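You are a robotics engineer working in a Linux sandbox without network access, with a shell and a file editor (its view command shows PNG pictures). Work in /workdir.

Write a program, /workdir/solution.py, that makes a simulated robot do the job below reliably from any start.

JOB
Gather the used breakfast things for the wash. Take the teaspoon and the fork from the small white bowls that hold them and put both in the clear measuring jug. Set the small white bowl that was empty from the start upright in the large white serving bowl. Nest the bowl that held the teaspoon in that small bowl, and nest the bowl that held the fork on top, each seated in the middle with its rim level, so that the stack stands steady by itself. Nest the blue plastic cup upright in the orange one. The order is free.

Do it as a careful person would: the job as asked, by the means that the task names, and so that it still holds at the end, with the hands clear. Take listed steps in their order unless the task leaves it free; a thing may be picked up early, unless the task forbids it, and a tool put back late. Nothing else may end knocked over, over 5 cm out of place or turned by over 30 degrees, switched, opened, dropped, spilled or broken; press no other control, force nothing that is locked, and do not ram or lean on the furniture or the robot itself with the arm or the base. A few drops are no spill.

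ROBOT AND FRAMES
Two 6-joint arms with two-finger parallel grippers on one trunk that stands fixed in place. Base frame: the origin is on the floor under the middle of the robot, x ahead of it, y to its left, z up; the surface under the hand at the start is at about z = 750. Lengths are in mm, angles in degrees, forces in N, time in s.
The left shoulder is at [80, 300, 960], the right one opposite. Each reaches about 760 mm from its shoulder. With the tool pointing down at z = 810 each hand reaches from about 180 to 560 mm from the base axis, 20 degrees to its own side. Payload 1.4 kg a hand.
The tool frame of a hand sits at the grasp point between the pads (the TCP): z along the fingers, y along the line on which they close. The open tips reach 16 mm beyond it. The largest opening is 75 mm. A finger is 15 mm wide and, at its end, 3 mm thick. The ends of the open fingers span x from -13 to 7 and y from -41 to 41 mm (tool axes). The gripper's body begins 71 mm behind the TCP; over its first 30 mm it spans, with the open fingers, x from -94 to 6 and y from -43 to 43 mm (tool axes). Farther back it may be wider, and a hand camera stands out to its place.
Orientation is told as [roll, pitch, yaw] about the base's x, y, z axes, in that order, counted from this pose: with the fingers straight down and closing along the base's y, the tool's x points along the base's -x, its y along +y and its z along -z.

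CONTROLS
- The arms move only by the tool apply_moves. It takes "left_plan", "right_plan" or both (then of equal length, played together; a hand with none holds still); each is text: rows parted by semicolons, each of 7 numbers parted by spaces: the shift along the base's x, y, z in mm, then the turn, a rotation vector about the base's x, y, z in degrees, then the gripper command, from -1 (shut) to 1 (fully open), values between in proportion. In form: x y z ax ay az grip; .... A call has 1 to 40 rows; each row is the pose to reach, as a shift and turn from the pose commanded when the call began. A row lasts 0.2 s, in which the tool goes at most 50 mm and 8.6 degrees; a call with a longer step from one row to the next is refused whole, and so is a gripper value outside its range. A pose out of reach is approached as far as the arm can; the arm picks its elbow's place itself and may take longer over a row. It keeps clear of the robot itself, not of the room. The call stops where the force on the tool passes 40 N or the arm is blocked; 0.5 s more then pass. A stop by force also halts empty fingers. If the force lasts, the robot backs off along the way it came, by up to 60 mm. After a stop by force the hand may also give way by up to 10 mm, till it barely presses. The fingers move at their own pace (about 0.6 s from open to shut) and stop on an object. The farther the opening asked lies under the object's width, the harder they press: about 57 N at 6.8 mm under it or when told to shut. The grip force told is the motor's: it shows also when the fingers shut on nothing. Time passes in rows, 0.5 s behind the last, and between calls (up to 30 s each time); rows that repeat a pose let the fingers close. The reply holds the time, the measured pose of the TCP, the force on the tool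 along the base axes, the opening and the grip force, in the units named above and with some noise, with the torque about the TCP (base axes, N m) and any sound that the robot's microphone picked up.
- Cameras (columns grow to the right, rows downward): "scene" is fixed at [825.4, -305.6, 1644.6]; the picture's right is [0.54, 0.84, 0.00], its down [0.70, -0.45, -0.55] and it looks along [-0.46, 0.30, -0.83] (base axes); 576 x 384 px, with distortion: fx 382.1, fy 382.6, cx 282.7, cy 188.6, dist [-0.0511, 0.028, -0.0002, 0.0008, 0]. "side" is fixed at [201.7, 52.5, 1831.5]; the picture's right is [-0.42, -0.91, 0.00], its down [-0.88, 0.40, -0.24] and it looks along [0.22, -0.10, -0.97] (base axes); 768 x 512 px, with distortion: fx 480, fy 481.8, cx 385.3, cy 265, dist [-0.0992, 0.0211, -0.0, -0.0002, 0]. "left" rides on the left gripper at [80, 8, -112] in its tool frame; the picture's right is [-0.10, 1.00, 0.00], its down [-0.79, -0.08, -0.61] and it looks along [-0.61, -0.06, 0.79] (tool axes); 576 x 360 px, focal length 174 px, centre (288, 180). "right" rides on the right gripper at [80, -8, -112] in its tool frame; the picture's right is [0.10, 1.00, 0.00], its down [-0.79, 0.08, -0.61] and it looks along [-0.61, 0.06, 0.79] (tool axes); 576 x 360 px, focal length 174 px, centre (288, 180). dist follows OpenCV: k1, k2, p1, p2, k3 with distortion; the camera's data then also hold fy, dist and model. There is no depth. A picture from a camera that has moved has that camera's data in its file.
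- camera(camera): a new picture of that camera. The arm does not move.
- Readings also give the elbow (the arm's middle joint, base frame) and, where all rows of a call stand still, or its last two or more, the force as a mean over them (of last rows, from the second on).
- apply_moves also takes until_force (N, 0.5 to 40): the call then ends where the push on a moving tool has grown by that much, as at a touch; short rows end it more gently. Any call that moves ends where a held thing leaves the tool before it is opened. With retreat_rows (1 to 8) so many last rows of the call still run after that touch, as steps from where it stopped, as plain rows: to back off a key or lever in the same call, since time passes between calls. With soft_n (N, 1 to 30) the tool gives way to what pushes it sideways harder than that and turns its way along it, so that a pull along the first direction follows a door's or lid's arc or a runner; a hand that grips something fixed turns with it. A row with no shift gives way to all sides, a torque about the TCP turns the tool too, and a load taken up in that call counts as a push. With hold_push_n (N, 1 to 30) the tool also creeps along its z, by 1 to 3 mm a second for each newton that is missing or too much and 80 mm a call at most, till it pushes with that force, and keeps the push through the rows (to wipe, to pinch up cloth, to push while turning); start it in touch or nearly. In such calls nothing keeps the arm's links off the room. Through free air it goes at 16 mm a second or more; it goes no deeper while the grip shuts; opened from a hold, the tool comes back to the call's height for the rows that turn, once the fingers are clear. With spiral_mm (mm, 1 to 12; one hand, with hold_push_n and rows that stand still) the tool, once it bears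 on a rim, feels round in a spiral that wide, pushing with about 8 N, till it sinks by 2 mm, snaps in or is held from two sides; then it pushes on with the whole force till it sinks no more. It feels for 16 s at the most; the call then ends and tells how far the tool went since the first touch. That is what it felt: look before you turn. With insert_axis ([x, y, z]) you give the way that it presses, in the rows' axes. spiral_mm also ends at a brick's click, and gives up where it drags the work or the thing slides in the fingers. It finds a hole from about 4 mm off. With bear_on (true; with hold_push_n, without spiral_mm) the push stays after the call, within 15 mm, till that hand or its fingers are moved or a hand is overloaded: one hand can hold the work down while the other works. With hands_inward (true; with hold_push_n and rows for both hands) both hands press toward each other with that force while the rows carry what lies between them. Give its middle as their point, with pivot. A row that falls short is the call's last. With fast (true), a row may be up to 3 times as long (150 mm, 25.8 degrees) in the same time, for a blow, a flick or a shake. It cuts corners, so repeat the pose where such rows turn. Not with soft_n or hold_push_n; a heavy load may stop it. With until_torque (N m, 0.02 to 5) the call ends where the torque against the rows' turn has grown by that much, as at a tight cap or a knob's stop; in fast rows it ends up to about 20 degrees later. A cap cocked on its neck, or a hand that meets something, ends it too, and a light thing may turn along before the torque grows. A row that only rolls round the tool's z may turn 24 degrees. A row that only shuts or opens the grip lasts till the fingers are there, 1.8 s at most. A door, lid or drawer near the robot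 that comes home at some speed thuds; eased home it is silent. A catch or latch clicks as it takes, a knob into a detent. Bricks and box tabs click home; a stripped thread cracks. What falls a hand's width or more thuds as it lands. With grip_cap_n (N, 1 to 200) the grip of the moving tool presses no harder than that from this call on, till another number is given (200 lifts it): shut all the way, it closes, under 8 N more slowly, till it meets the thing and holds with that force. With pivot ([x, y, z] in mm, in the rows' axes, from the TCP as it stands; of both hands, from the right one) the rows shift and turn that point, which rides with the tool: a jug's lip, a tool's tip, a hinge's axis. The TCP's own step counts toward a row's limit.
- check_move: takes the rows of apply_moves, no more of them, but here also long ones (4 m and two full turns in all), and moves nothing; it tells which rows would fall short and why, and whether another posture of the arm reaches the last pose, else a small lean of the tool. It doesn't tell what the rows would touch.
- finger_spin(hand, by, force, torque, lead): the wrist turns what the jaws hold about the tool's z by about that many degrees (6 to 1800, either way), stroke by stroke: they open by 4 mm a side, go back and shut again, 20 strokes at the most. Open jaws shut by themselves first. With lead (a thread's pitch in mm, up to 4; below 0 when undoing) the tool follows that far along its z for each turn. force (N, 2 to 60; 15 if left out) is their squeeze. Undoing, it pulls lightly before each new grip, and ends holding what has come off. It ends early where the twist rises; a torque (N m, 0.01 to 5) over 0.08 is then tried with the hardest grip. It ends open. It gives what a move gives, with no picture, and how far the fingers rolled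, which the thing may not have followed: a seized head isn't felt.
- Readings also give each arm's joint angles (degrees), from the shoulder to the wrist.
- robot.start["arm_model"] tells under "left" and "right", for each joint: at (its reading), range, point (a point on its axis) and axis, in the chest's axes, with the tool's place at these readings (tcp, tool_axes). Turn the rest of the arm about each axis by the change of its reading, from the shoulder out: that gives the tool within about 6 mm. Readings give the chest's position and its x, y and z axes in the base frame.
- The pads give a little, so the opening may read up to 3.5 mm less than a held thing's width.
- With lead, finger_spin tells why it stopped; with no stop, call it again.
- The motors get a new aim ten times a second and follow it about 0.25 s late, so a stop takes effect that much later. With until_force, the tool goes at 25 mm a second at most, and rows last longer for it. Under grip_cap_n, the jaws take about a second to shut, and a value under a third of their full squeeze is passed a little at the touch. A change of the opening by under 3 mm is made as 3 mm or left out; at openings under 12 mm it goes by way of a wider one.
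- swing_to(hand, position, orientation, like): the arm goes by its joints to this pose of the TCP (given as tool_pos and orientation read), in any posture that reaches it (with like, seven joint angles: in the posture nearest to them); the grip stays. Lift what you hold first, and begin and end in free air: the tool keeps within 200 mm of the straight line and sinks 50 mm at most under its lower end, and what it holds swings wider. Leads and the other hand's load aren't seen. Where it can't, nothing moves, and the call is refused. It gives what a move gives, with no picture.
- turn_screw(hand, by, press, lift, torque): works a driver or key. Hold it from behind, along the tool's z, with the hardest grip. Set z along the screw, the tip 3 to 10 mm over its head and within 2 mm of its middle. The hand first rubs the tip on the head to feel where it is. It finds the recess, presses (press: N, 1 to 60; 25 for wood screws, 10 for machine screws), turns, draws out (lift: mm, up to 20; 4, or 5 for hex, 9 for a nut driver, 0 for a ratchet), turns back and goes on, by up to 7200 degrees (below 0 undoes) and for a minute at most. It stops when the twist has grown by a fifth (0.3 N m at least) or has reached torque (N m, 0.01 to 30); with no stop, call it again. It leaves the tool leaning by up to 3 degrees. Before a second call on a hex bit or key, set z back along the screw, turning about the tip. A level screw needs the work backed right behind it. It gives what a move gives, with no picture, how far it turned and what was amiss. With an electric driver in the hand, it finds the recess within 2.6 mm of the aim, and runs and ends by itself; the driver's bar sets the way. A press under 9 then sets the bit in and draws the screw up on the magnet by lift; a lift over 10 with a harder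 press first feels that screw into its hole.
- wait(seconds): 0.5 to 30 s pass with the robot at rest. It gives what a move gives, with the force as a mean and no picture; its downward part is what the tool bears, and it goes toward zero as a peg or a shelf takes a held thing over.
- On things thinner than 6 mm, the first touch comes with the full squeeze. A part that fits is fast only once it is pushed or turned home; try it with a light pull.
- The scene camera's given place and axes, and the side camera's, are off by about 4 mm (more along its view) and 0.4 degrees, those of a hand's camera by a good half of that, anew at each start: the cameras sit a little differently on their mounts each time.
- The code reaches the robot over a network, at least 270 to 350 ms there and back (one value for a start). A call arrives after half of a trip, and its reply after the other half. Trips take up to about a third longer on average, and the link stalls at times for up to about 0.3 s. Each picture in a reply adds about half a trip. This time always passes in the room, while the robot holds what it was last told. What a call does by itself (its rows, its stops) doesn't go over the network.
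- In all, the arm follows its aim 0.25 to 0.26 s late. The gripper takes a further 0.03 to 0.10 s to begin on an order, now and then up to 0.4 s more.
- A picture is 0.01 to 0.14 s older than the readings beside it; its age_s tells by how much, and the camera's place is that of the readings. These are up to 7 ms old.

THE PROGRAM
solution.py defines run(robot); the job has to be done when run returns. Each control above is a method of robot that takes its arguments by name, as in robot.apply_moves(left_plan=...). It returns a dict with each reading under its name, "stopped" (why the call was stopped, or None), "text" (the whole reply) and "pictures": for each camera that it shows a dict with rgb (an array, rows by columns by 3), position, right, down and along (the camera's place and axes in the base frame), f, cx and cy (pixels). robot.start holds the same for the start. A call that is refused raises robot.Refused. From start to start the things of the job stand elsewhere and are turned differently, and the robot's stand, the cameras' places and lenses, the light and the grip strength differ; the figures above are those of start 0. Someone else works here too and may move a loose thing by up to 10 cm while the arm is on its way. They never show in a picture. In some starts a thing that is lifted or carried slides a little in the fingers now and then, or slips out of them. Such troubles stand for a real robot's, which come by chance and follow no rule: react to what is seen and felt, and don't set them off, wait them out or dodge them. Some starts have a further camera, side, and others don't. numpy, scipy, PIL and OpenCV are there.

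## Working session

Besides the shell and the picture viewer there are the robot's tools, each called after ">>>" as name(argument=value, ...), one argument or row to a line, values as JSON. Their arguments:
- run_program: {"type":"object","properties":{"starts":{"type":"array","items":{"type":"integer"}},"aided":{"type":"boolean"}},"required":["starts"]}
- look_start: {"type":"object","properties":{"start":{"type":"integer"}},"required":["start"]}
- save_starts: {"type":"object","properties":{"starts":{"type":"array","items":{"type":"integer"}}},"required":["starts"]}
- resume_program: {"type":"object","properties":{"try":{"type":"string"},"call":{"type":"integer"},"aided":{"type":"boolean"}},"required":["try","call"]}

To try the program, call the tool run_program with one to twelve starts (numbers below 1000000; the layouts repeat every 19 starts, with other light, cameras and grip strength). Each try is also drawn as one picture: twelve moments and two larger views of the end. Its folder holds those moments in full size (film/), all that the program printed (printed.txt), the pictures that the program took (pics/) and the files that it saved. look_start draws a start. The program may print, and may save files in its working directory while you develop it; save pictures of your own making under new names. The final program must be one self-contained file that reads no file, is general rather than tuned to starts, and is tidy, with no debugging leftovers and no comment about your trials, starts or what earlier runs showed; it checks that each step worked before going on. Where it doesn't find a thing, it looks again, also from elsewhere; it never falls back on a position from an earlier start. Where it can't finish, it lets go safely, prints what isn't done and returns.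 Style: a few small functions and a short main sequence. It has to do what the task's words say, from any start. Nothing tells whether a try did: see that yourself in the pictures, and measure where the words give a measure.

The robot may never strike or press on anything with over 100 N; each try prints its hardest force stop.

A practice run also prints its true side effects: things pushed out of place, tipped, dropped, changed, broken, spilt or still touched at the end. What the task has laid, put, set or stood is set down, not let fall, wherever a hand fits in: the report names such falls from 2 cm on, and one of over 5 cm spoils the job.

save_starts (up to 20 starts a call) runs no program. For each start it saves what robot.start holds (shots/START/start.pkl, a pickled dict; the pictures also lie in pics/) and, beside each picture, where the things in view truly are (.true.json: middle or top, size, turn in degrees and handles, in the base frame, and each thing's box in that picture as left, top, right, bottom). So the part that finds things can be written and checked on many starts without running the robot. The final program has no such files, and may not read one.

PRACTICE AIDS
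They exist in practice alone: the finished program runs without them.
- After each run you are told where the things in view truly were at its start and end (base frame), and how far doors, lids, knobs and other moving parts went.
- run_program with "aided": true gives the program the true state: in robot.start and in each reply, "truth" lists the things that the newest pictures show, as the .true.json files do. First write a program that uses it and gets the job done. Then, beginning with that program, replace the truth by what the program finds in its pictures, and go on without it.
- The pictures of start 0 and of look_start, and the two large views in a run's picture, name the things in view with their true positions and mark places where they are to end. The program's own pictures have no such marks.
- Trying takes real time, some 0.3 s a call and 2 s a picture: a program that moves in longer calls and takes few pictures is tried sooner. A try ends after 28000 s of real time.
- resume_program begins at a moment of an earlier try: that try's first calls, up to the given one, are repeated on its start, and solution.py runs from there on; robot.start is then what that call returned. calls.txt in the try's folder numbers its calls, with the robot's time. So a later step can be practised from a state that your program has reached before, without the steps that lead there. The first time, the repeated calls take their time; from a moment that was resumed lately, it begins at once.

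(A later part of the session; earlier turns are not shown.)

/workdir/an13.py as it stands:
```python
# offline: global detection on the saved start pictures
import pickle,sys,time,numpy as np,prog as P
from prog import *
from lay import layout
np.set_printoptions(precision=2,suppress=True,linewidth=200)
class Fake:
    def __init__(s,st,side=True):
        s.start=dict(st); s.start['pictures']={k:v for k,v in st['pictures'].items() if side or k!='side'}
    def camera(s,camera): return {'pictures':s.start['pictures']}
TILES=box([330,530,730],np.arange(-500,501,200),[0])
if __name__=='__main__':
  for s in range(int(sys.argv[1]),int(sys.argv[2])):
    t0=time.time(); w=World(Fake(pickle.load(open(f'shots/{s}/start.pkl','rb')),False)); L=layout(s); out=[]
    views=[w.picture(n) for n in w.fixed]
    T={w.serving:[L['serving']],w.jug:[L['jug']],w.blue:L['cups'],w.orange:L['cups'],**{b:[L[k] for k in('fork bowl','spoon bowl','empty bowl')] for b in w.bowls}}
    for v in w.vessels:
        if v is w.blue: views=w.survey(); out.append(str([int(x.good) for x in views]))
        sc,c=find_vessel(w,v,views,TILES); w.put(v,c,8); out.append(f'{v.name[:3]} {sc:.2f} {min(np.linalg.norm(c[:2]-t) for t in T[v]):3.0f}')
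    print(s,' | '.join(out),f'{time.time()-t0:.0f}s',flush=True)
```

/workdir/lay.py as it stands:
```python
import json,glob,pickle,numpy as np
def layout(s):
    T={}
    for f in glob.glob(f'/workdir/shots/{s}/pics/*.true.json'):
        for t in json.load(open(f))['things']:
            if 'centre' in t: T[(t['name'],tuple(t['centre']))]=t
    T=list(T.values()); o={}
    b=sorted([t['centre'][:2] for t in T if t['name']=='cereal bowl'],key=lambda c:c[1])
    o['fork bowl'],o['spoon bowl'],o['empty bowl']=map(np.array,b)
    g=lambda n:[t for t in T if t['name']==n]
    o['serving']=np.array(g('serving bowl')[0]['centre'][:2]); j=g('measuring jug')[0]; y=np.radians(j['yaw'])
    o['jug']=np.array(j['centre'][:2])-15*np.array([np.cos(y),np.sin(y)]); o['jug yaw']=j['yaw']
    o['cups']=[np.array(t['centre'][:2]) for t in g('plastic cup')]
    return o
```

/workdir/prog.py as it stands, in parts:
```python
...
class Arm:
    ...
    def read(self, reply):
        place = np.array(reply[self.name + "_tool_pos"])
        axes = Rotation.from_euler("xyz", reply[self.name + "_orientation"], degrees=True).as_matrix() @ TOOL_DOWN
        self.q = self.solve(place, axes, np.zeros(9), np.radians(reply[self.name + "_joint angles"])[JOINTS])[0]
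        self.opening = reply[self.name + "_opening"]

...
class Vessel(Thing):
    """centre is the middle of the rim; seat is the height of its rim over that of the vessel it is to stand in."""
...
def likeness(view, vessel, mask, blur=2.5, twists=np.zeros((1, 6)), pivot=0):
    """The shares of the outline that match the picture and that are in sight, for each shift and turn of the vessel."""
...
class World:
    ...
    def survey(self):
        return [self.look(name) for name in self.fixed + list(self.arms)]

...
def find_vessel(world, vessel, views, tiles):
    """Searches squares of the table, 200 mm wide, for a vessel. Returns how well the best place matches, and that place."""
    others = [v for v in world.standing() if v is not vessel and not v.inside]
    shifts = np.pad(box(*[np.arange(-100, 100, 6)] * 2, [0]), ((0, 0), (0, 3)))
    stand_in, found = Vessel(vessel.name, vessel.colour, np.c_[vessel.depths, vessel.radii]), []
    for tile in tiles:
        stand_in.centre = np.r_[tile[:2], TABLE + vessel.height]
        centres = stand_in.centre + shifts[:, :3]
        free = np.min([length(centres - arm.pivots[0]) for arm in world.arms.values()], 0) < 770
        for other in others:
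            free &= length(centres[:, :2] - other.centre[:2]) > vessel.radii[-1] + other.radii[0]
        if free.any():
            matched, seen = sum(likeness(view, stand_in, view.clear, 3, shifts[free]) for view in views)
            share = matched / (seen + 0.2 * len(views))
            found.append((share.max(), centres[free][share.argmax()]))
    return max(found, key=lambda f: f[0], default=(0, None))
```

```bash
cd /workdir && python3 - <<'E'
s=open('prog.py').read()
s=s.replace("np.arange(-100, 100, 6)","np.arange(-100, 100, 4)")
s=s.replace("""sum(likeness(view, stand_in, view.clear, 3, shifts[free]) for view in views)
            share = matched / (seen + 0.2 * len(views))""","""sum(likeness(view, stand_in, view.clear, blur, shifts[free]) for view in views for blur in (1, 2.5))
            share = matched / (seen + 0.4 * len(views))""")
open('prog.py','w').write(s)
s=open('an13.py').read()
s=s.replace("""    print(s,""","""    views=w.survey(); out.append('\\n     ')
    for v in w.vessels:
        d=Vessel('x',v.colour,np.c_[v.depths,v.radii]); sc,c=find_vessel(w,d,views,TILES) if v not in w.bowls[1:] else (0,0)
        m=sum(x.match[v] for x in views)
        out.append(f'{v.name[:3]} e{min(np.linalg.norm(v.centre[:2]-t) for t in T[v]):3.0f} m{m[0]/m[1]:.2f} false {sc:.2f}')
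    print(s,""")
open('an13.py','w').write(s)
E
export OMP_NUM_THREADS=1; python3 an13.py 5 14 > a.txt & python3 an13.py 19 28 > b.txt; wait; cat a.txt b.txt
```

```text
5 ser 0.80   8 | sma 0.80   6 | sma 0.73   4 | sma 0.73   6 | [1, 1, 1] | blu 0.41   7 | ora 0.28  10 | jug 0.38   8 | 
      | ser e  5 m0.82 false 0.20 | sma e  4 m0.89 false 0.23 | sma e  4 m0.81 false 0.00 | sma e  3 m0.98 false 0.00 | blu e  5 m0.70 false 0.23 | ora e  8 m0.42 false 0.11 | jug e  4 m0.48 false 0.29 9s
6 ser 0.74   3 | sma 0.66   4 | sma 0.63   4 | sma 0.62   3 | [1, 1, 1] | blu 0.40   1 | ora 0.25   4 | jug 0.43   6 | 
      | ser e  3 m0.71 false 0.21 | sma e  1 m0.90 false 0.26 | sma e  2 m0.87 false 0.00 | sma e  1 m0.75 false 0.00 | blu e  2 m0.68 false 0.17 | ora e  2 m0.43 false 0.15 | jug e  0 m0.55 false 0.25 10s
7 ser 0.80   7 | sma 0.77   6 | sma 0.76   8 | sma 0.69   6 | [1, 1, 1] | blu 0.41   8 | ora 0.32   5 | jug 0.45   8 | 
      | ser e  5 m0.81 false 0.23 | sma e  4 m0.97 false 0.21 | sma e  4 m0.77 false 0.00 | sma e  4 m0.79 false 0.00 | blu e  4 m0.70 false 0.12 | ora e  3 m0.54 false 0.12 | jug e  4 m0.56 false 0.28 8s
8 ser 0.82   2 | sma 0.77   4 | sma 0.68   6 | sma 0.65   2 | [1, 1, 1] | blu 0.38   7 | ora 0.45   6 | jug 0.57   2 | 
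      | ser e  1 m0.76 false 0.25 | sma e  2 m0.99 false 0.35 | sma e  1 m0.89 false 0.00 | sma e  2 m0.72 false 0.00 | blu e  5 m0.59 false 0.16 | ora e  3 m0.70 false 0.26 | jug e  5 m0.82 false 0.32 8s
9 ser 0.67  12 | sma 0.71  16 | sma 0.58  34 | sma 0.56  16 | [1, 1, 1] | blu 0.30  16 | ora 0.40  15 | jug 0.28  10 | 
      | ser e  7 m0.66 false 0.24 | sma e  8 m0.80 false 0.25 | sma e 31 m0.42 false 0.00 | sma e  8 m0.75 false 0.00 | blu e  9 m0.75 false 0.19 | ora e 10 m0.68 false 0.17 | jug e  8 m0.45 false 0.27 9s
10 ser 0.71   8 | sma 0.66  16 | sma 0.62   6 | sma 0.50  34 | [1, 1, 0] | blu 0.44   4 | ora 0.32   0 | jug 0.49   7 | 
      | ser e  5 m0.68 false 0.20 | sma e  4 m0.76 false 0.22 | sma e  2 m0.68 false 0.00 | sma e 36 m0.40 false 0.00 | blu e  0 m0.65 false 0.14 | ora e  1 m0.47 false 0.15 | jug e  4 m0.68 false 0.23 10s
11 ser 0.81   8 | sma 0.76  12 | sma 0.65  10 | sma 0.55  10 | [1, 1, 1] | blu 0.44   7 | ora 0.39   4 | jug 0.34   0 | 
      | ser e  5 m0.75 false 0.22 | sma e  6 m0.80 false 0.20 | sma e  6 m0.89 false 0.00 | sma e  6 m0.76 false 0.00 | blu e  4 m0.73 false 0.15 | ora e  4 m0.62 false 0.15 | jug e  1 m0.46 false 0.28 10s
12 ser 0.83   0 | sma 0.81   2 | sma 0.81   4 | sma 0.62   2 | [1, 1, 1] | blu 0.42   5 | ora 0.29   5 | jug 0.43   2 | 
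      | ser e  2 m0.73 false 0.24 | sma e  3 m0.94 false 0.20 | sma e  3 m0.78 false 0.00 | sma e  3 m0.79 false 0.00 | blu e  3 m0.76 false 0.15 | ora e  3 m0.44 false 0.10 | jug e  2 m0.63 false 0.30 10s
13 ser 0.68  11 | sma 0.73  18 | sma 0.71  11 | sma 0.66  11 | [1, 1, 1] | blu 0.36  10 | ora 0.37   7 | jug 0.48   8 | 
      | ser e  6 m0.76 false 0.29 | sma e  5 m0.95 false 0.35 | sma e  5 m0.92 false 0.00 | sma e  5 m0.76 false 0.00 | blu e  6 m0.59 false 0.18 | ora e  4 m0.58 false 0.23 | jug e  4 m0.72 false 0.25 12s
19 ser 0.70  12 | sma 0.59  13 | sma 0.48  13 | sma 0.38 483 | [1, 1, 1] | blu 0.31  12 | ora 0.36  14 | jug 0.37  12 | 
      | ser e  6 m0.71 false 0.29 | sma e  8 m0.59 false 0.46 | sma e  8 m0.78 false 0.00 | sma e489 m0.47 false 0.00 | blu e  9 m0.66 false 0.12 | ora e 10 m0.55 false 0.15 | jug e  8 m0.50 false 0.27 10s
20 ser 0.66   3 | sma 0.57   3 | sma 0.53   2 | sma 0.46   2 | [1, 1, 1] | blu 0.41   9 | ora 0.40  10 | jug 0.30   2 | 
      | ser e  1 m0.71 false 0.19 | sma e  3 m0.76 false 0.20 | sma e  2 m0.88 false 0.00 | sma e  4 m0.75 false 0.00 | blu e  7 m0.89 false 0.23 | ora e  5 m0.61 false 0.15 | jug e  0 m0.41 false 0.25 10s
21 ser 0.76  14 | sma 0.67  10 | sma 0.56  12 | sma 0.51  26 | [1, 1, 1] | blu 0.35   5 | ora 0.24   8 | jug 0.39   8 | 
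      | ser e  8 m0.79 false 0.27 | sma e  5 m0.51 false 0.25 | sma e  4 m0.67 false 0.00 | sma e 19 m0.84 false 0.00 | blu e  2 m0.73 false 0.20 | ora e  8 m0.39 false 0.10 | jug e 10 m0.55 false 0.27 10s
22 ser 0.81  14 | sma 0.81  17 | sma 0.69  16 | sma 0.62  22 | [1, 1, 1] | blu 0.33  14 | ora 0.24  13 | jug 0.36  12 | 
      | ser e  8 m0.72 false 0.24 | sma e  8 m0.73 false 0.24 | sma e  8 m0.88 false 0.00 | sma e  8 m0.92 false 0.00 | blu e  7 m0.65 false 0.11 | ora e  8 m0.44 false 0.09 | jug e  9 m0.52 false 0.26 8s
23 ser 0.76  17 | sma 0.68  19 | sma 0.59  20 | sma 0.58  16 | [1, 1, 1] | blu 0.36  14 | ora 0.27  14 | jug 0.33   8 | 
      | ser e  8 m0.76 false 0.24 | sma e  9 m0.72 false 0.24 | sma e  9 m0.95 false 0.00 | sma e  9 m0.83 false 0.00 | blu e 10 m0.66 false 0.19 | ora e 10 m0.45 false 0.11 | jug e  9 m0.50 false 0.29 9s
24 ser 0.83  12 | sma 0.83   8 | sma 0.81  14 | sma 0.76   7 | [1, 1, 1] | blu 0.46   4 | ora 0.25   6 | jug 0.38   5 | 
      | ser e  3 m0.85 false 0.24 | sma e  3 m0.87 false 0.25 | sma e  3 m0.98 false 0.00 | sma e  3 m0.88 false 0.00 | blu e  3 m0.81 false 0.26 | ora e  5 m0.41 false 0.11 | jug e  5 m0.54 false 0.24 8s
25 ser 0.70   3 | sma 0.53   3 | sma 0.44   7 | sma 0.36   4 | [1, 1, 1] | blu 0.27   9 | ora 0.33   0 | jug 0.48   6 | 
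      | ser e  3 m0.69 false 0.23 | sma e  2 m0.64 false 0.27 | sma e  3 m0.77 false 0.00 | sma e  1 m0.72 false 0.00 | blu e  6 m0.56 false 0.19 | ora e  3 m0.50 false 0.15 | jug e  2 m0.64 false 0.23 11s
26 ser 0.78   2 | sma 0.70   2 | sma 0.70   3 | sma 0.69   3 | [1, 1, 1] | blu 0.42   1 | ora 0.25   5 | jug 0.45   4 | 
      | ser e  1 m0.78 false 0.23 | sma e  1 m0.78 false 0.27 | sma e  1 m0.97 false 0.00 | sma e  2 m0.80 false 0.00 | blu e  2 m0.72 false 0.14 | ora e  3 m0.45 false 0.10 | jug e  1 m0.58 false 0.23 11s
27 ser 0.68   7 | sma 0.67  13 | sma 0.64  11 | sma 0.64  11 | [1, 1, 1] | blu 0.34   4 | ora 0.43   2 | jug 0.60   9 | 
      | ser e  6 m0.72 false 0.26 | sma e  5 m0.91 false 0.34 | sma e  5 m0.84 false 0.00 | sma e  5 m0.67 false 0.00 | blu e  4 m0.62 false 0.13 | ora e  2 m0.62 false 0.24 | jug e  2 m0.78 false 0.32 15s
```

```bash
cd /workdir && ls && wc -l *.py
```

```text
__pycache__
a.txt
an1.pkl
an1.py
an10.py
an11.py
an12.py
an13.py
an2.pkl
an2.py
an3.py
an4.py
an5.py
an6.py
an7.py
an8.py
an9.pkl
an9.py
an9.txt
b.txt
core.py
dev.py
devlib.py
kin.py
last.sh
lay.py
mont.py
pics
prog.py
prog_v1.py
runs
see.py
shots
show.py
solution.py
start0
truth_all.txt
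v1.py
vis0.py
vis1.py
viz
wrap.py
    21 an1.py
    26 an10.py
    13 an11.py
    23 an12.py
    24 an13.py
    51 an2.py
    15 an3.py
    28 an4.py
    13 an5.py
    32 an6.py
    20 an7.py
    14 an8.py
    48 an9.py
   116 core.py
    51 dev.py
    37 devlib.py
    36 kin.py
    14 lay.py
    12 mont.py
   563 prog.py
   582 prog_v1.py
    71 see.py
    17 show.py
    14 solution.py
    12 v1.py
    58 vis0.py
    71 vis1.py
    74 wrap.py
  2056 total
```

```bash
cd /workdir && cat prog.py
```

```text
"""Gathers the breakfast things: cutlery into the jug, the bowls into a stack, one cup into the other.

Lengths are in mm. Every vessel is a known shape whose outline is fitted to the pictures; the same fit tells how far
the cameras and hands are from where they are read. Each thing is taken, put in its place and checked there.
"""
from itertools import permutations

import cv2
import numpy as np
from scipy.linalg import block_diag
from scipy.spatial.transform import Rotation

TABLE = 750.0
X, Y, UP = np.eye(3)
TOOL_DOWN = np.diag([-1.0, 1.0, -1.0])
JOINTS = [0, 1, 3, 4, 5, 6]
JOINT_PLAY = np.radians([0.25, 0.8, 0.45, 0.33, 0.38, 0.32])
RANDOM = np.random.default_rng(0)

# Vessels: (depth below the rim, outer radius).
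BOWL = [(0, 73.6), (1.2, 75), (8, 74), (18, 71.5), (28, 68), (38, 62.5), (48, 55), (58, 44), (67, 31)]
SERVING_BOWL = [(0, 123), (2, 125), (12, 123), (26, 119.5), (41, 113), (56, 104), (71, 90.5), (85, 73.5), (99, 50)]
CUP = [(0, 36.3), (1, 36.5), (50, 32.6), (100, 28.5)]
JUG = [(0, 59.7), (1, 60), (72, 54), (145, 48)]
# Cutlery: (way from the grip toward the head, height, half width), from the handle's end to the tip.
TEASPOON = [(-22, -1, 4), (-8, 0, 4), (6, 1, 3.8), (20, 3, 3.3), (34, 6, 2.6), (48, 9, 2), (61, 10, 2),
            (74, 6, 9), (86, 4, 14), (98, 4, 14), (110, 6, 8)]
FORK = [(-50, -3, 5.5), (-33, -2, 5.5), (-16, -1, 5.3), (1, 0, 5), (18, 1, 4), (35, 0, 3.2), (52, -2, 3),
        (70, -5, 8), (86, -7, 12), (112, 0, 12), (139, 14, 10)]


class Trouble(Exception):
    """A step did not go as planned."""


def trace(*a):
    pass


# Geometry

def unit(v):
    return v / np.maximum(length(v)[..., None], 1e-9)


def length(v):
    return np.linalg.norm(v, axis=-1)


def ramp(value, low, high):
    return np.clip((value - low) / (high - low), 0, 1)


def grid(*values):
    return [v.ravel() for v in np.meshgrid(*values, indexing="ij")]


def apply(matrix, v):
    return (matrix @ np.asarray(v, float)[..., None])[..., 0]


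def turn(vector):
    """Rotation matrices from rotation vectors of any leading shape."""
    return Rotation.from_rotvec(vector.reshape(-1, 3)).as_matrix().reshape(vector.shape + (3,))


def about(axis, degrees):
    return turn(np.radians(degrees)[..., None] * axis)


def turn_between(start, end):
    """Rotation vectors that take the axes start to the axes end."""
    change = end @ np.swapaxes(start, -1, -2)
    return Rotation.from_matrix(change.reshape(-1, 3, 3)).as_rotvec().reshape(change.shape[:-1])


def placed(points, centres, axes):
    """Points of a body's own frame in the base frame, for each of the body's poses."""
    return centres[..., None, :] + points @ np.swapaxes(axes, -1, -2)


def resample(rows, run, marks):
    return np.stack([np.interp(marks, run, column) for column in rows.T], -1)


def ring(count):
    angle = np.linspace(0, 2 * np.pi, count, endpoint=False)
    return np.stack([np.cos(angle), np.sin(angle), 0 * angle], 1)


def box(xs, ys, zs):
    return np.stack(grid(xs, ys, zs), 1).astype(float)


# Arms

class Arm:
    """q holds the joint readings, error the six joints' offsets and a shift that give the true pose."""

    def __init__(self, robot, name):
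        model, chest = robot.start["arm_model"][name], np.array(robot.start["chest position"])
        self.robot, self.name = robot, name
        self.zero = np.radians(model["at"])[JOINTS]
        self.low, self.high = np.radians(model["range"])[JOINTS].T
        self.pivots, self.spindles = np.array(model["point"])[JOINTS] + chest, unit(np.array(model["axis"])[JOINTS])
        self.tcp, self.tool = np.array(model["tcp"]) + chest, Rotation.from_matrix(np.array(model["tool_axes"]).T).as_matrix()
        self.error, self.lag, self.grip, self.load = np.zeros(9), np.zeros(6), 75, None
        self.read(robot.start)
        self.seen_at = self.q

    def forward(self, q, error=np.zeros(9)):
        """The tool's place and axes, the joints' places, and the Jacobian (turns scaled by 200 mm)."""
        axes, shift, pivots, spindles = np.eye(3) + 0 * q[..., :1, None], error[6:], [], []
        for i, (pivot, spindle) in enumerate(zip(self.pivots, self.spindles)):
            pivots.append(axes @ pivot + shift)
            spindles.append(axes @ spindle)
            axes = axes @ turn(spindle * (q[..., i, None] + error[i] - self.zero[i]))
            shift = pivots[-1] - axes @ pivot
        place, pivots, spindles = axes @ self.tcp + shift, np.stack(pivots, -2), np.stack(spindles, -2)
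        jacobian = np.concatenate([np.cross(spindles, place[..., None, :] - pivots), 200 * spindles], -1)
        return place, axes @ self.tool, pivots, jacobian

    def solve(self, place, axes, error, seed):
        """Joint readings for tool poses, and by how much they miss."""
        q = np.broadcast_to(seed, place.shape[:-1] + (6,))
        for _ in range(22):
            now, now_axes, _, jacobian = self.forward(q, error)
            miss = np.concatenate([place - now, 200 * turn_between(now_axes, axes)], -1)
            step = np.linalg.solve(jacobian @ np.swapaxes(jacobian, -1, -2) + 100 * np.eye(6), jacobian @ miss[..., None])[..., 0]
            q = np.clip(q + step / np.maximum(1, np.abs(step).max(-1, keepdims=True) / 0.4), self.low, self.high)
        return q, length(miss)

    def slack(self, place, axes):
        """Degrees left to the nearest joint limit or to the stretched elbow; negative out of reach."""
        q, miss = self.solve(place, axes, self.error, self.zero)
        return (np.degrees(np.minimum(q - self.low, self.high - q)) - [0, 0, 22, 0, 0, 0]).min(-1) - miss

    def pose(self):
        return self.forward(self.q, self.error)[:2]

    def read(self, reply):
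        place = np.array(reply[self.name + "_tool_pos"])
        axes = Rotation.from_euler("xyz", reply[self.name + "_orientation"], degrees=True).as_matrix() @ TOOL_DOWN
        self.q = self.solve(place, axes, np.zeros(9), np.radians(reply[self.name + "_joint angles"])[JOINTS])[0]
        self.opening = reply[self.name + "_opening"]

    def play(self, shifts, turns):
        rows = np.column_stack([shifts, np.degrees(turns), np.full(len(shifts), self.grip / 37.5 - 1)])
        reply = self.robot.apply_moves(**{self.name + "_plan": "; ".join(" ".join(f"{v:.2f}" for v in row) for row in rows)})
        self.read(reply)
        if reply["stopped"]:
            raise Trouble(reply["stopped"])

    def follow(self, postures, pace=1.0):
        """Goes through joint postures; each joint is led by the play that its friction gives it."""
        aims, first_lag = [self.q], self.lag
        for before, posture in zip([self.q, *postures], postures):
            self.lag = np.clip(self.lag + 10 * (posture - before), -JOINT_PLAY, JOINT_PLAY)
            aims.append(posture + self.lag - first_lag)
        places, axes = self.forward(np.array(aims))[:2]
        run = np.r_[0, np.maximum(length(np.diff(places, axis=0)) / 26, length(turn_between(axes[:-1], axes[1:])) / 0.09).cumsum()]
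        places, axes = self.forward(resample(np.array(aims), run, np.linspace(0, run[-1], int(run[-1] / pace) + 2)))[:2]
        for first in range(0, len(places) - 1, 32):
            self.play(places[first + 1:first + 33] - places[first], turn_between(axes[first], axes[first + 1:first + 33]))

    def line(self, place, axes=None, pace=0.5):
        start, start_axes = self.pose()
        share = np.linspace(0, 1, 2 + int(length(place - start) / 25))[1:, None]
        spin = turn_between(start_axes, start_axes if axes is None else axes)
        self.follow(self.solve(start + share * (place - start), turn(share * spin) @ start_axes, self.error, self.q)[0], pace)

    def jaws(self, opening):
        self.grip = opening
        self.play(np.zeros((2, 3)), np.zeros((2, 3)))

    def parts(self, opening):
        """The corners of the hand's convex parts in tool axes: two fingers, the slide, the motor, the camera."""
        sections = ((16, (-4, 3), 3), (0, (-13, 7), 6), (-35, (-27, 7), 14), (-71, (-60, 7), 24))
        fingers = [np.vstack([box(xs, side * (opening / 2 + np.array([0, thick])), [z]) for z, xs, thick in sections]) for side in (-1, 1)]
        return fingers + [box((-94, 7), (-45, 45), (-71, -101)), box((-76, -12), (-32, 32), (-101, -150)), box((72, 108), (-24, 24), (-105, -142))]

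    def skin(self, opening):
        """Points spread over the hand, in tool axes."""
        parts = self.parts(opening)
        points = [np.linspace(finger[:-4], finger[4:], 5).reshape(-1, 3) for finger in parts[:2]]
        points += [box(*map(np.linspace, block[0], block[-1], (5, 5, 2))) for block in parts[2:]]
        return np.vstack(points + [np.linspace([-10, 0, -130], [72, 0, -125], 5)])


# Things

class Thing:
    """centre and axes are its pose; hold is that pose in the tool's axes while it is held."""

    def __init__(self, name):
        self.name, self.centre, self.axes = name, None, np.eye(3)
        self.hold = self.inside = None

    def follow(self, arm):
        place, axes = arm.pose()
        self.centre, self.axes = place + axes @ self.hold[0], axes @ self.hold[1]

    def note_hold(self, arm):
        place, axes = arm.pose()
        self.hold = axes.T @ (self.centre - place), axes.T @ self.axes

    def level(self):
        return self.inside.level() + 1 if self.inside else 0


class Vessel(Thing):
    """centre is the middle of the rim; seat is the height of its rim over that of the vessel it is to stand in."""

    def __init__(self, name, colour, profile, seat=None):
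        super().__init__(name)
        self.colour, self.seat = colour, seat
        self.depths, self.radii = np.array(profile, float).T
        self.height = self.depths[-1]

    def radius(self, depth):
        return np.interp(depth, self.depths, self.radii)

    def surface(self, count=72):
        """Rings on the outer wall, as far down as it shows."""
        depths = np.minimum(self.depths, self.seat) if self.inside and self.seat > 0 else self.depths
        rings = self.radius(depths)[:, None, None] * ring(count) - depths[:, None, None] * UP
        return placed(rings.reshape(-1, 3), self.centre, self.axes)

    def distance(self, points):
        depth, out = self.centre[2] - points[..., 2], length(points[..., :2] - self.centre[:2])
        wall = np.maximum(-depth, np.abs(out - self.radius(depth) + 2) - 2)
        handle = np.maximum(np.maximum(-depth + 12, np.abs(out - 90) - 22), 0) + 4
        return np.minimum(wall, handle) if self.colour == "clear" else wall


class Utensil(Thing):
    """centre is the grip on the handle; the first axis points to the head, the third off the upper face.

    rest is the grip's height over the rim of a bowl that the utensil lies across."""

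    def __init__(self, name, stations, rest):
        super().__init__(name)
        along, height, self.widths = np.array(stations, float).T
        self.spine, self.rest, self.bowl = np.stack([along, 0 * along, height], 1), rest, None
        self.tip = self.spine[-1] + 4 * X

    def surface(self, count=None):
        return placed(self.spine, self.centre, self.axes)

    def distance(self, points):
        return (length(points[..., None, :] - self.surface()) - self.widths).min(-1)


# Pictures

class View:
    def __init__(self, name, picture):
        self.name = name
        self.place, self.axes = self.given = (
            np.array(picture["position"], float),
            Rotation.from_matrix(np.array([picture[key] for key in ("right", "down", "along")]).T).as_matrix())
        self.focal = np.array([picture["f"], picture.get("fy", picture["f"])])
        self.middle, self.dist = np.array([picture["cx"], picture["cy"]]) - 0.5, picture.get("dist", np.zeros(5))
        self.rgb = cv2.GaussianBlur(np.asarray(picture["rgb"], np.float32), (0, 0), 0.7)
        self.clear = np.pad(np.ones(np.subtract(self.rgb.shape[:2], 4), np.float32), 2)
        self.blurred = {}

    def project(self, points):
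        x, y, z = np.moveaxis((points - self.place) @ self.axes, -1, 0)
        z = np.maximum(z, np.hypot(x, y) / 3 + 1)
        x, y = x / z, y / z
        k1, k2, p1, p2, k3 = self.dist
        r2 = np.minimum(x * x + y * y, 1.5)
        gain = 1 + r2 * (k1 + r2 * (k2 + r2 * k3))
        bent = [x * gain + 2 * p1 * x * y + p2 * (r2 + 2 * x * x), y * gain + 2 * p2 * x * y + p1 * (r2 + 2 * y * y)]
        return np.stack(bent, -1) * self.focal + self.middle

    def colours(self, pixels, blur):
        """Logarithms of red, green and blue, so that differences don't depend on the light."""
        if blur not in self.blurred:
            self.blurred[blur] = cv2.GaussianBlur(np.log(self.rgb + 10), (0, 0), blur / 2.5)
        return sample(self.blurred[blur], pixels)

    def without(self, mask, points):
        """The mask less the pixels that a convex body hides."""
        if ((points - self.place) @ self.axes[:, 2]).min() < 5:
            return mask
        return cv2.fillConvexPoly(mask.copy(), cv2.convexHull(np.int32(self.project(points))), 0)


def sample(image, pixels):
    flat = np.float32(pixels).reshape(-1, pixels.shape[-2], 2)
    return cv2.remap(image, flat, None, cv2.INTER_LINEAR).reshape(pixels.shape[:-1] + image.shape[2:])


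def outward(pixels):
    """Outward normals of a closed curve."""
    normals = unit((np.roll(pixels, -1, 0) - np.roll(pixels, 1, 0)) @ [[0, -1], [1, 0]])
    return normals * np.sign((normals * (pixels - pixels.mean(0))).sum())


def outline(view, vessel, count):
    """Points where the view's rays graze the vessel, and the picture's outward normals there."""
    mesh = vessel.surface()
    hull = cv2.convexHull(np.float32(view.project(mesh)), returnPoints=False)[:, 0]
    corners = mesh[np.r_[hull, hull[0]]]
    run = np.r_[0, length(np.diff(corners, axis=0)).cumsum()]
    points = resample(corners, run, np.linspace(0, run[-1], count, endpoint=False))
    return points, outward(view.project(points))


def contrast(colour, inner, outer):
    """From 0 to 1: how well the colours on both sides of an outline suit a vessel of that colour."""
    red, green, blue = np.moveaxis(inner, -1, 0)
    paler, step = blue - outer[..., 2], length(inner - outer)
    if colour == "white":
        return ramp(np.maximum(paler, -0.7 * paler), 0.03, 0.5) * ramp(blue - red, -0.7, -0.4) * ramp(blue, 3.4, 3.9)
    if colour == "blue":
        return ramp(step, 0.1, 0.7) * ramp(blue - red, -0.2, 0.1)
    if colour == "orange":
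        return ramp(step, 0.1, 0.5) * ramp(red - green, 0.4, 0.6)
    return ramp(paler, 0.02, 0.2) * ramp(blue - red, -0.1, -0.25)


def likeness(view, vessel, mask, blur=2.5, twists=np.zeros((1, 6)), pivot=0):
    """The shares of the outline that match the picture and that are in sight, for each shift and turn of the vessel."""
    points, normals = outline(view, vessel, 40)
    pixels = view.project(points + twists[:, None, :3] + np.cross(twists[:, None, 3:], points - pivot))
    inner, outer = (view.colours(pixels + side * blur * normals, blur) for side in (-1, 1))
    seen = sample(mask, pixels)
    return np.array([(contrast(vessel.colour, inner, outer) * seen).mean(1), seen.mean(1)])


def utensil_likeness(view, utensil, centres, axes, blur):
    """The shares of a utensil that stand out from both sides and that are in sight, for each of these poses."""
    beyond = [utensil.spine[0] - 12 * X, utensil.spine[-1] + 14 * X]
    points = placed(np.vstack([beyond[0], utensil.spine, beyond[1]]), centres, axes)
    pixels = view.project(points)
    widths = np.pad(utensil.widths, 1, "edge") * view.focal[0] / np.maximum((points - view.place) @ view.axes[:, 2], 30)
    aside = unit(np.gradient(pixels, axis=1)) @ [[0, -1], [1, 0]] * (widths[..., None] + 1 + blur)
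    middle, one, other = (view.colours(pixels + side * aside, blur) for side in (0, -1, 1))
    stands_out = ramp(((middle - one) * (middle - other)).sum(-1), 0, 0.6) ** 0.5 * (0.6 + 0.4 * ramp(middle[..., 1] - middle[..., 2], 0.05, 0.2))
    seen = sample(view.clear, pixels)
    return np.array([(stands_out * seen) @ np.r_[-1, np.ones(len(utensil.spine)), -1], seen[:, 1:-1].sum(1)]) / len(utensil.spine)


def edges(view, vessel, mask, reach):
    """Points of the outline and the near rim, their pixels' gain per mm, and how far off the picture's edges lie."""
    points, normals = outline(view, vessel, 120)
    rim = vessel.surface()[72:144]
    near = ((view.project(points) - view.project(rim)[:, None]) * normals).sum(2).min(1) > 2 * reach + 1
    points, normals = np.vstack([points, rim[near]]), np.vstack([normals, outward(view.project(rim))[near]])
    pixels, steps = view.project(points), np.arange(-reach - 0.5, reach + 0.6, 0.5)
    gain = apply(np.stack([view.project(points + d) - pixels for d in 0.1 * np.eye(3)], 1) * 10, normals)
    probes = pixels[:, None] + steps[:, None] * normals[:, None]
    change = np.gradient(sample(view.rgb, probes), axis=1) * (sample(mask, probes) > 0.99)[..., None]
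    pale = vessel.colour in ("white", "clear")
    strength = np.abs(change[..., 2]) if pale else length(change) / 1.5
    favour = np.where(pale & (change[..., 2] > 0), 0.55, 1) * (1 - 0.4 * (steps / reach) ** 2)
    best = (np.minimum(strength, 6 + strength / 10) * favour)[:, 1:-1].argmax(1) + 1
    a, b, c = (strength[np.arange(len(best)), best + k] for k in (-1, 0, 1))
    offsets = steps[best] + np.clip(0.25 * (a - c) / np.minimum(a - 2 * b + c, -1e-3), -0.5, 0.5)
    found = (sample(mask, pixels[None])[0] > 0.99) & (b > (0.8 if vessel.colour == "clear" else 1.5))
    return points[found], gain[found], offsets[found]


def search(score, trials, spread, blurs):
    """Keeps the best trials and breeds new ones ever closer round them. Returns the best one and its score."""
    for blur in blurs:
        scores = score(trials, blur)
        best = trials[np.argsort(-scores)[:len(trials) // 30]]
        trials = np.vstack([best, best.repeat(29, 0) + RANDOM.normal(size=(29 * len(best), len(spread))) @ spread * blur / blurs[0]])
    return best[0], scores.max()


def robust_step(rows, offsets, reach, information, pull):
    """A least-squares step that explains the offsets but for outliers; and the information that it rests on."""
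    step = np.zeros(rows.shape[1])
    for _ in range(6):
        weight = 1 / (1 + ((offsets - rows @ step) / (reach / 2.5)) ** 2) ** 2 / reach ** 2
        total = rows.T @ (weight[:, None] * rows) + information
        step = np.linalg.solve(total, rows.T @ (weight * offsets) + information @ pull)
    return step, total


def fit_loose(views, vessel, pivot, spread, reaches):
    """Shifts and turns a vessel about a pivot to match the pictures. Returns the share of its outline that does."""
    centre, axes, twist = vessel.centre, vessel.axes, np.zeros(6)
    for reach in reaches:
        points, gain, offsets = map(np.concatenate, zip(*[edges(view, vessel, view.clear, reach) for view in views]))
        twist += robust_step(np.hstack([gain, np.cross(points - pivot, gain)]), offsets, reach, np.linalg.inv(spread.T @ spread), -twist)[0]
        vessel.centre, vessel.axes = pivot + twist[:3] + turn(twist[3:]) @ (centre - pivot), turn(twist[3:]) @ axes
    return (np.abs(offsets) < 0.8).sum() / max(30, 120 * sum(likeness(view, vessel, view.clear)[1, 0] for view in views))


def fit_widely(views, vessel, pivot, spread):
    """As fit_loose, for a vessel that may be well away from where it is thought to be."""
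    centre, axes = vessel.centre, vessel.axes
    near = fit_loose(views, vessel, pivot, spread, (6, 4, 3, 2, 1.5, 1.5)), vessel.centre, vessel.axes
    if near[0] > 0.75:
        return near[0]
    vessel.centre, vessel.axes = centre, axes
    score = lambda trials, blur: sum(likeness(view, vessel, view.clear, blur, trials @ spread, pivot)[0] for view in views) - 0.003 * length(trials) ** 2
    twist = search(score, 1.5 * RANDOM.normal(size=(1500, 6)), 0.5 * np.eye(6), (9, 6, 4, 2.5))[0] @ spread
    vessel.centre, vessel.axes = pivot + twist[:3] + turn(twist[3:]) @ (centre - pivot), turn(twist[3:]) @ axes
    far = fit_loose(views, vessel, pivot, spread, (6, 4, 3, 2, 1.5, 1.5)), vessel.centre, vessel.axes
    share, vessel.centre, vessel.axes = far if far[0] > near[0] + 0.05 else near
    return share


# What is known of the scene

class World:
    """A Kalman filter over the errors of the fixed cameras and of the arms, and the places of the vessels."""

    def __init__(self, robot):
        self.robot = robot
        self.arms = {name: Arm(robot, name) for name in ("left", "right")}
        self.fixed = [name for name in ("scene", "side") if name in robot.start["pictures"]]
        self.serving = Vessel("serving bowl", "white", SERVING_BOWL)
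        self.bowls = [Vessel(f"small bowl {i}", "white", BOWL) for i in range(3)]
        self.blue, self.orange = Vessel("blue cup", "blue", CUP, 44), Vessel("orange cup", "orange", CUP)
        self.jug = Vessel("jug", "clear", JUG)
        self.vessels = [self.serving, *self.bowls, self.blue, self.orange, self.jug]
        self.cutlery = [Utensil("teaspoon", TEASPOON, -8), Utensil("fork", FORK, 6)]
        spreads = {name: np.diag([5, 5, 7, 0.008, 0.008, 0.008]) for name in self.fixed}
        spreads.update({name: arm_spread(arm, [1, 2.5, 2.5, 2.5, 1.5, 3], 5) for name, arm in self.arms.items()})
        spreads.update({vessel: np.eye(2) for vessel in self.vessels})
        ends = np.cumsum([len(spread) for spread in spreads.values()])
        self.slot = {key: slice(end - len(spreads[key]), end) for key, end in zip(spreads, ends)}
        self.state, self.cov = np.zeros(ends[-1]), block_diag(*[spread.T @ spread for spread in spreads.values()])

    def standing(self):
        return [vessel for vessel in self.vessels if vessel.centre is not None and not vessel.hold]

    def put(self, vessel, centre, doubt):
        """Sets a vessel down in the model, with all that it holds."""
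        for thing in self.vessels + self.cutlery:
            if thing.inside is vessel and thing in self.vessels:
                self.put(thing, thing.centre + centre - vessel.centre, doubt)
        slot = self.slot[vessel]
        vessel.centre, self.state[slot] = np.array(centre), centre[:2]
        self.cov[slot], self.cov[:, slot] = 0, 0
        self.cov[slot, slot] = doubt ** 2 * np.eye(2)

    def adopt(self, state, view):
        """Takes over a state. Returns a pivot, and how the view's own part of the state shifts and turns it about that."""
        self.state = state
        for vessel in self.standing():
            vessel.centre = np.r_[state[self.slot[vessel]], vessel.centre[2]]
        for name, arm in self.arms.items():
            arm.error = state[self.slot[name]]
        error, (place, axes) = state[self.slot[view.name]], view.given
        if view.name in self.fixed:
            view.place, view.axes = place + error[:3], turn(error[3:]) @ axes
            return view.place, np.eye(6)
        arm = self.arms[view.name]
        (read, read_axes, *_), (true, true_axes, _, jacobian) = arm.forward(arm.q), arm.forward(arm.q, error)
        view.place, view.axes = true + true_axes @ read_axes.T @ (place - read), true_axes @ read_axes.T @ axes
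        return true, np.vstack([jacobian / np.repeat([1, 200], 3), np.eye(3, 6)])

    def picture(self, name):
        """A new picture, with the robot masked out."""
        view = View(name, self.robot.camera(camera=name)["pictures"][name])
        self.adopt(self.state, view)
        for arm in self.arms.values():
            place, axes, pivots, _ = arm.forward(arm.q, arm.error)
            own = arm.name == name
            bodies = [placed(part + np.sign(part - part.mean(0)) * (2 if own else 8), place, axes) for part in arm.parts(arm.opening)[:4]]
            bodies += [np.vstack([end + box(*[(-35, 35)] * 3) for end in link]) for link in zip(pivots[1:], pivots[2:]) if not own]
            for body in bodies:
                view.clear = view.without(view.clear, body)
            if own:
                far = min(1, np.abs(arm.q - arm.seen_at).max() / 0.7)
                spread, arm.seen_at = arm_spread(arm, np.full(6, 0.2 + 0.4 * far), 0.7 + 2 * far), arm.q
                self.cov[self.slot[name], self.slot[name]] += spread.T @ spread
        for vessel in self.standing():
            self.cov[self.slot[vessel], self.slot[vessel]] += 0.5 * np.eye(2)
        return view

    def masks(self, view):
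        """For each standing vessel, the pixels where no nearer one hides it."""
        def remoteness(vessel):
            return remoteness(vessel.inside) - 0.1 if vessel.inside else length(vessel.centre - view.place)
        mask, masks = view.clear, {}
        for vessel in sorted((v for v in self.vessels if v.centre is not None), key=lambda v: 0 if v.hold else remoteness(v)):
            if not vessel.hold:
                masks[vessel] = mask
            mask = mask if vessel.colour == "clear" else view.without(mask, vessel.surface())
        return masks

    def refine(self, view, prior):
        """Fits the state to the picture's edges. Returns its covariance."""
        information = np.linalg.inv(self.cov)
        for reach in (5, 3.5, 2.5, 1.5, 1.5):
            pivot, motion = self.adopt(self.state, view)
            rows, offsets = [], []
            for vessel, mask in self.masks(view).items():
                points, gain, offset = edges(view, vessel, mask, reach)
                rows.append(np.zeros((len(points), len(prior))))
                rows[-1][:, self.slot[view.name]] = -np.hstack([gain, np.cross(points - pivot, gain)]) @ motion.T
                rows[-1][:, self.slot[vessel]] = gain[:, :2]
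                offsets.append(offset)
            step, total = robust_step(np.vstack(rows), np.concatenate(offsets), reach, information, prior - self.state)
            self.adopt(self.state + step, view)
        return np.linalg.inv(total)

    def align(self, view):
        """Corrects the state by a picture, if the picture matches it. view.match tells how well each vessel does."""
        prior, slot, masks = self.state, self.slot[view.name], self.masks(view)
        (pivot, motion), spread = self.adopt(prior, view), np.linalg.cholesky(self.cov[slot, slot]).T

        def score(trials, blur):
            matches = (likeness(view, v, mask, blur, -trials @ spread @ motion, pivot)[0] for v, mask in masks.items() if v.colour != "clear")
            return sum(matches) - 0.006 * length(trials) ** 2
        guess = prior.copy()
        guess[slot] += search(score, 1.4 * RANDOM.normal(size=(900, len(spread))), 0.5 * np.eye(len(spread)), (9, 6, 4, 2.5))[0] @ spread
        self.adopt(guess, view)
        cov = self.refine(view, prior)
        view.match = {vessel: likeness(view, vessel, mask)[:, 0] for vessel, mask in self.masks(view).items()}
        matched, seen = sum(view.match.values())
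        view.good = matched > 0.2 and matched > 0.4 * seen
        self.cov = cov if view.good else self.cov
        self.adopt(self.state if view.good else prior, view)
        return view

    def look(self, name):
        for arm in self.arms.values():
            if arm.load:
                arm.load.follow(arm)
        return self.align(self.picture(name))

    def survey(self):
        return [self.look(name) for name in self.fixed + list(self.arms)]

    def clearance(self, points, ignore=None):
        """How near these points come to the table, to what may lie flat on it, and to the things of the job."""
        things = self.standing() + [u for u in self.cutlery if u.centre is not None and not u.hold]
        return np.min([points[..., 2] - TABLE - 40] + [thing.distance(points) for thing in things if thing is not ignore], axis=(0, -1))


def arm_spread(arm, degrees, shift):
    """Independent errors of an arm, as rows: joint offsets that leave the tool's place as it is, and shifts."""
    offsets = np.radians(degrees)[:, None] * np.hstack([np.eye(6), -arm.forward(arm.q)[3][:, :3]])
    return np.vstack([offsets, shift * np.eye(3, 9, 6)])


def find_vessel(world, vessel, views, tiles):
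    """Searches squares of the table, 200 mm wide, for a vessel. Returns how well the best place matches, and that place."""
    others = [v for v in world.standing() if v is not vessel and not v.inside]
    shifts = np.pad(box(*[np.arange(-100, 100, 4)] * 2, [0]), ((0, 0), (0, 3)))
    stand_in, found = Vessel(vessel.name, vessel.colour, np.c_[vessel.depths, vessel.radii]), []
    for tile in tiles:
        stand_in.centre = np.r_[tile[:2], TABLE + vessel.height]
        centres = stand_in.centre + shifts[:, :3]
        free = np.min([length(centres - arm.pivots[0]) for arm in world.arms.values()], 0) < 770
        for other in others:
            free &= length(centres[:, :2] - other.centre[:2]) > vessel.radii[-1] + other.radii[0]
        if free.any():
            matched, seen = sum(likeness(view, stand_in, view.clear, blur, shifts[free]) for view in views for blur in (1, 2.5))
            share = matched / (seen + 0.4 * len(views))
            found.append((share.max(), centres[free][share.argmax()]))
    return max(found, key=lambda f: f[0], default=(0, None))
```

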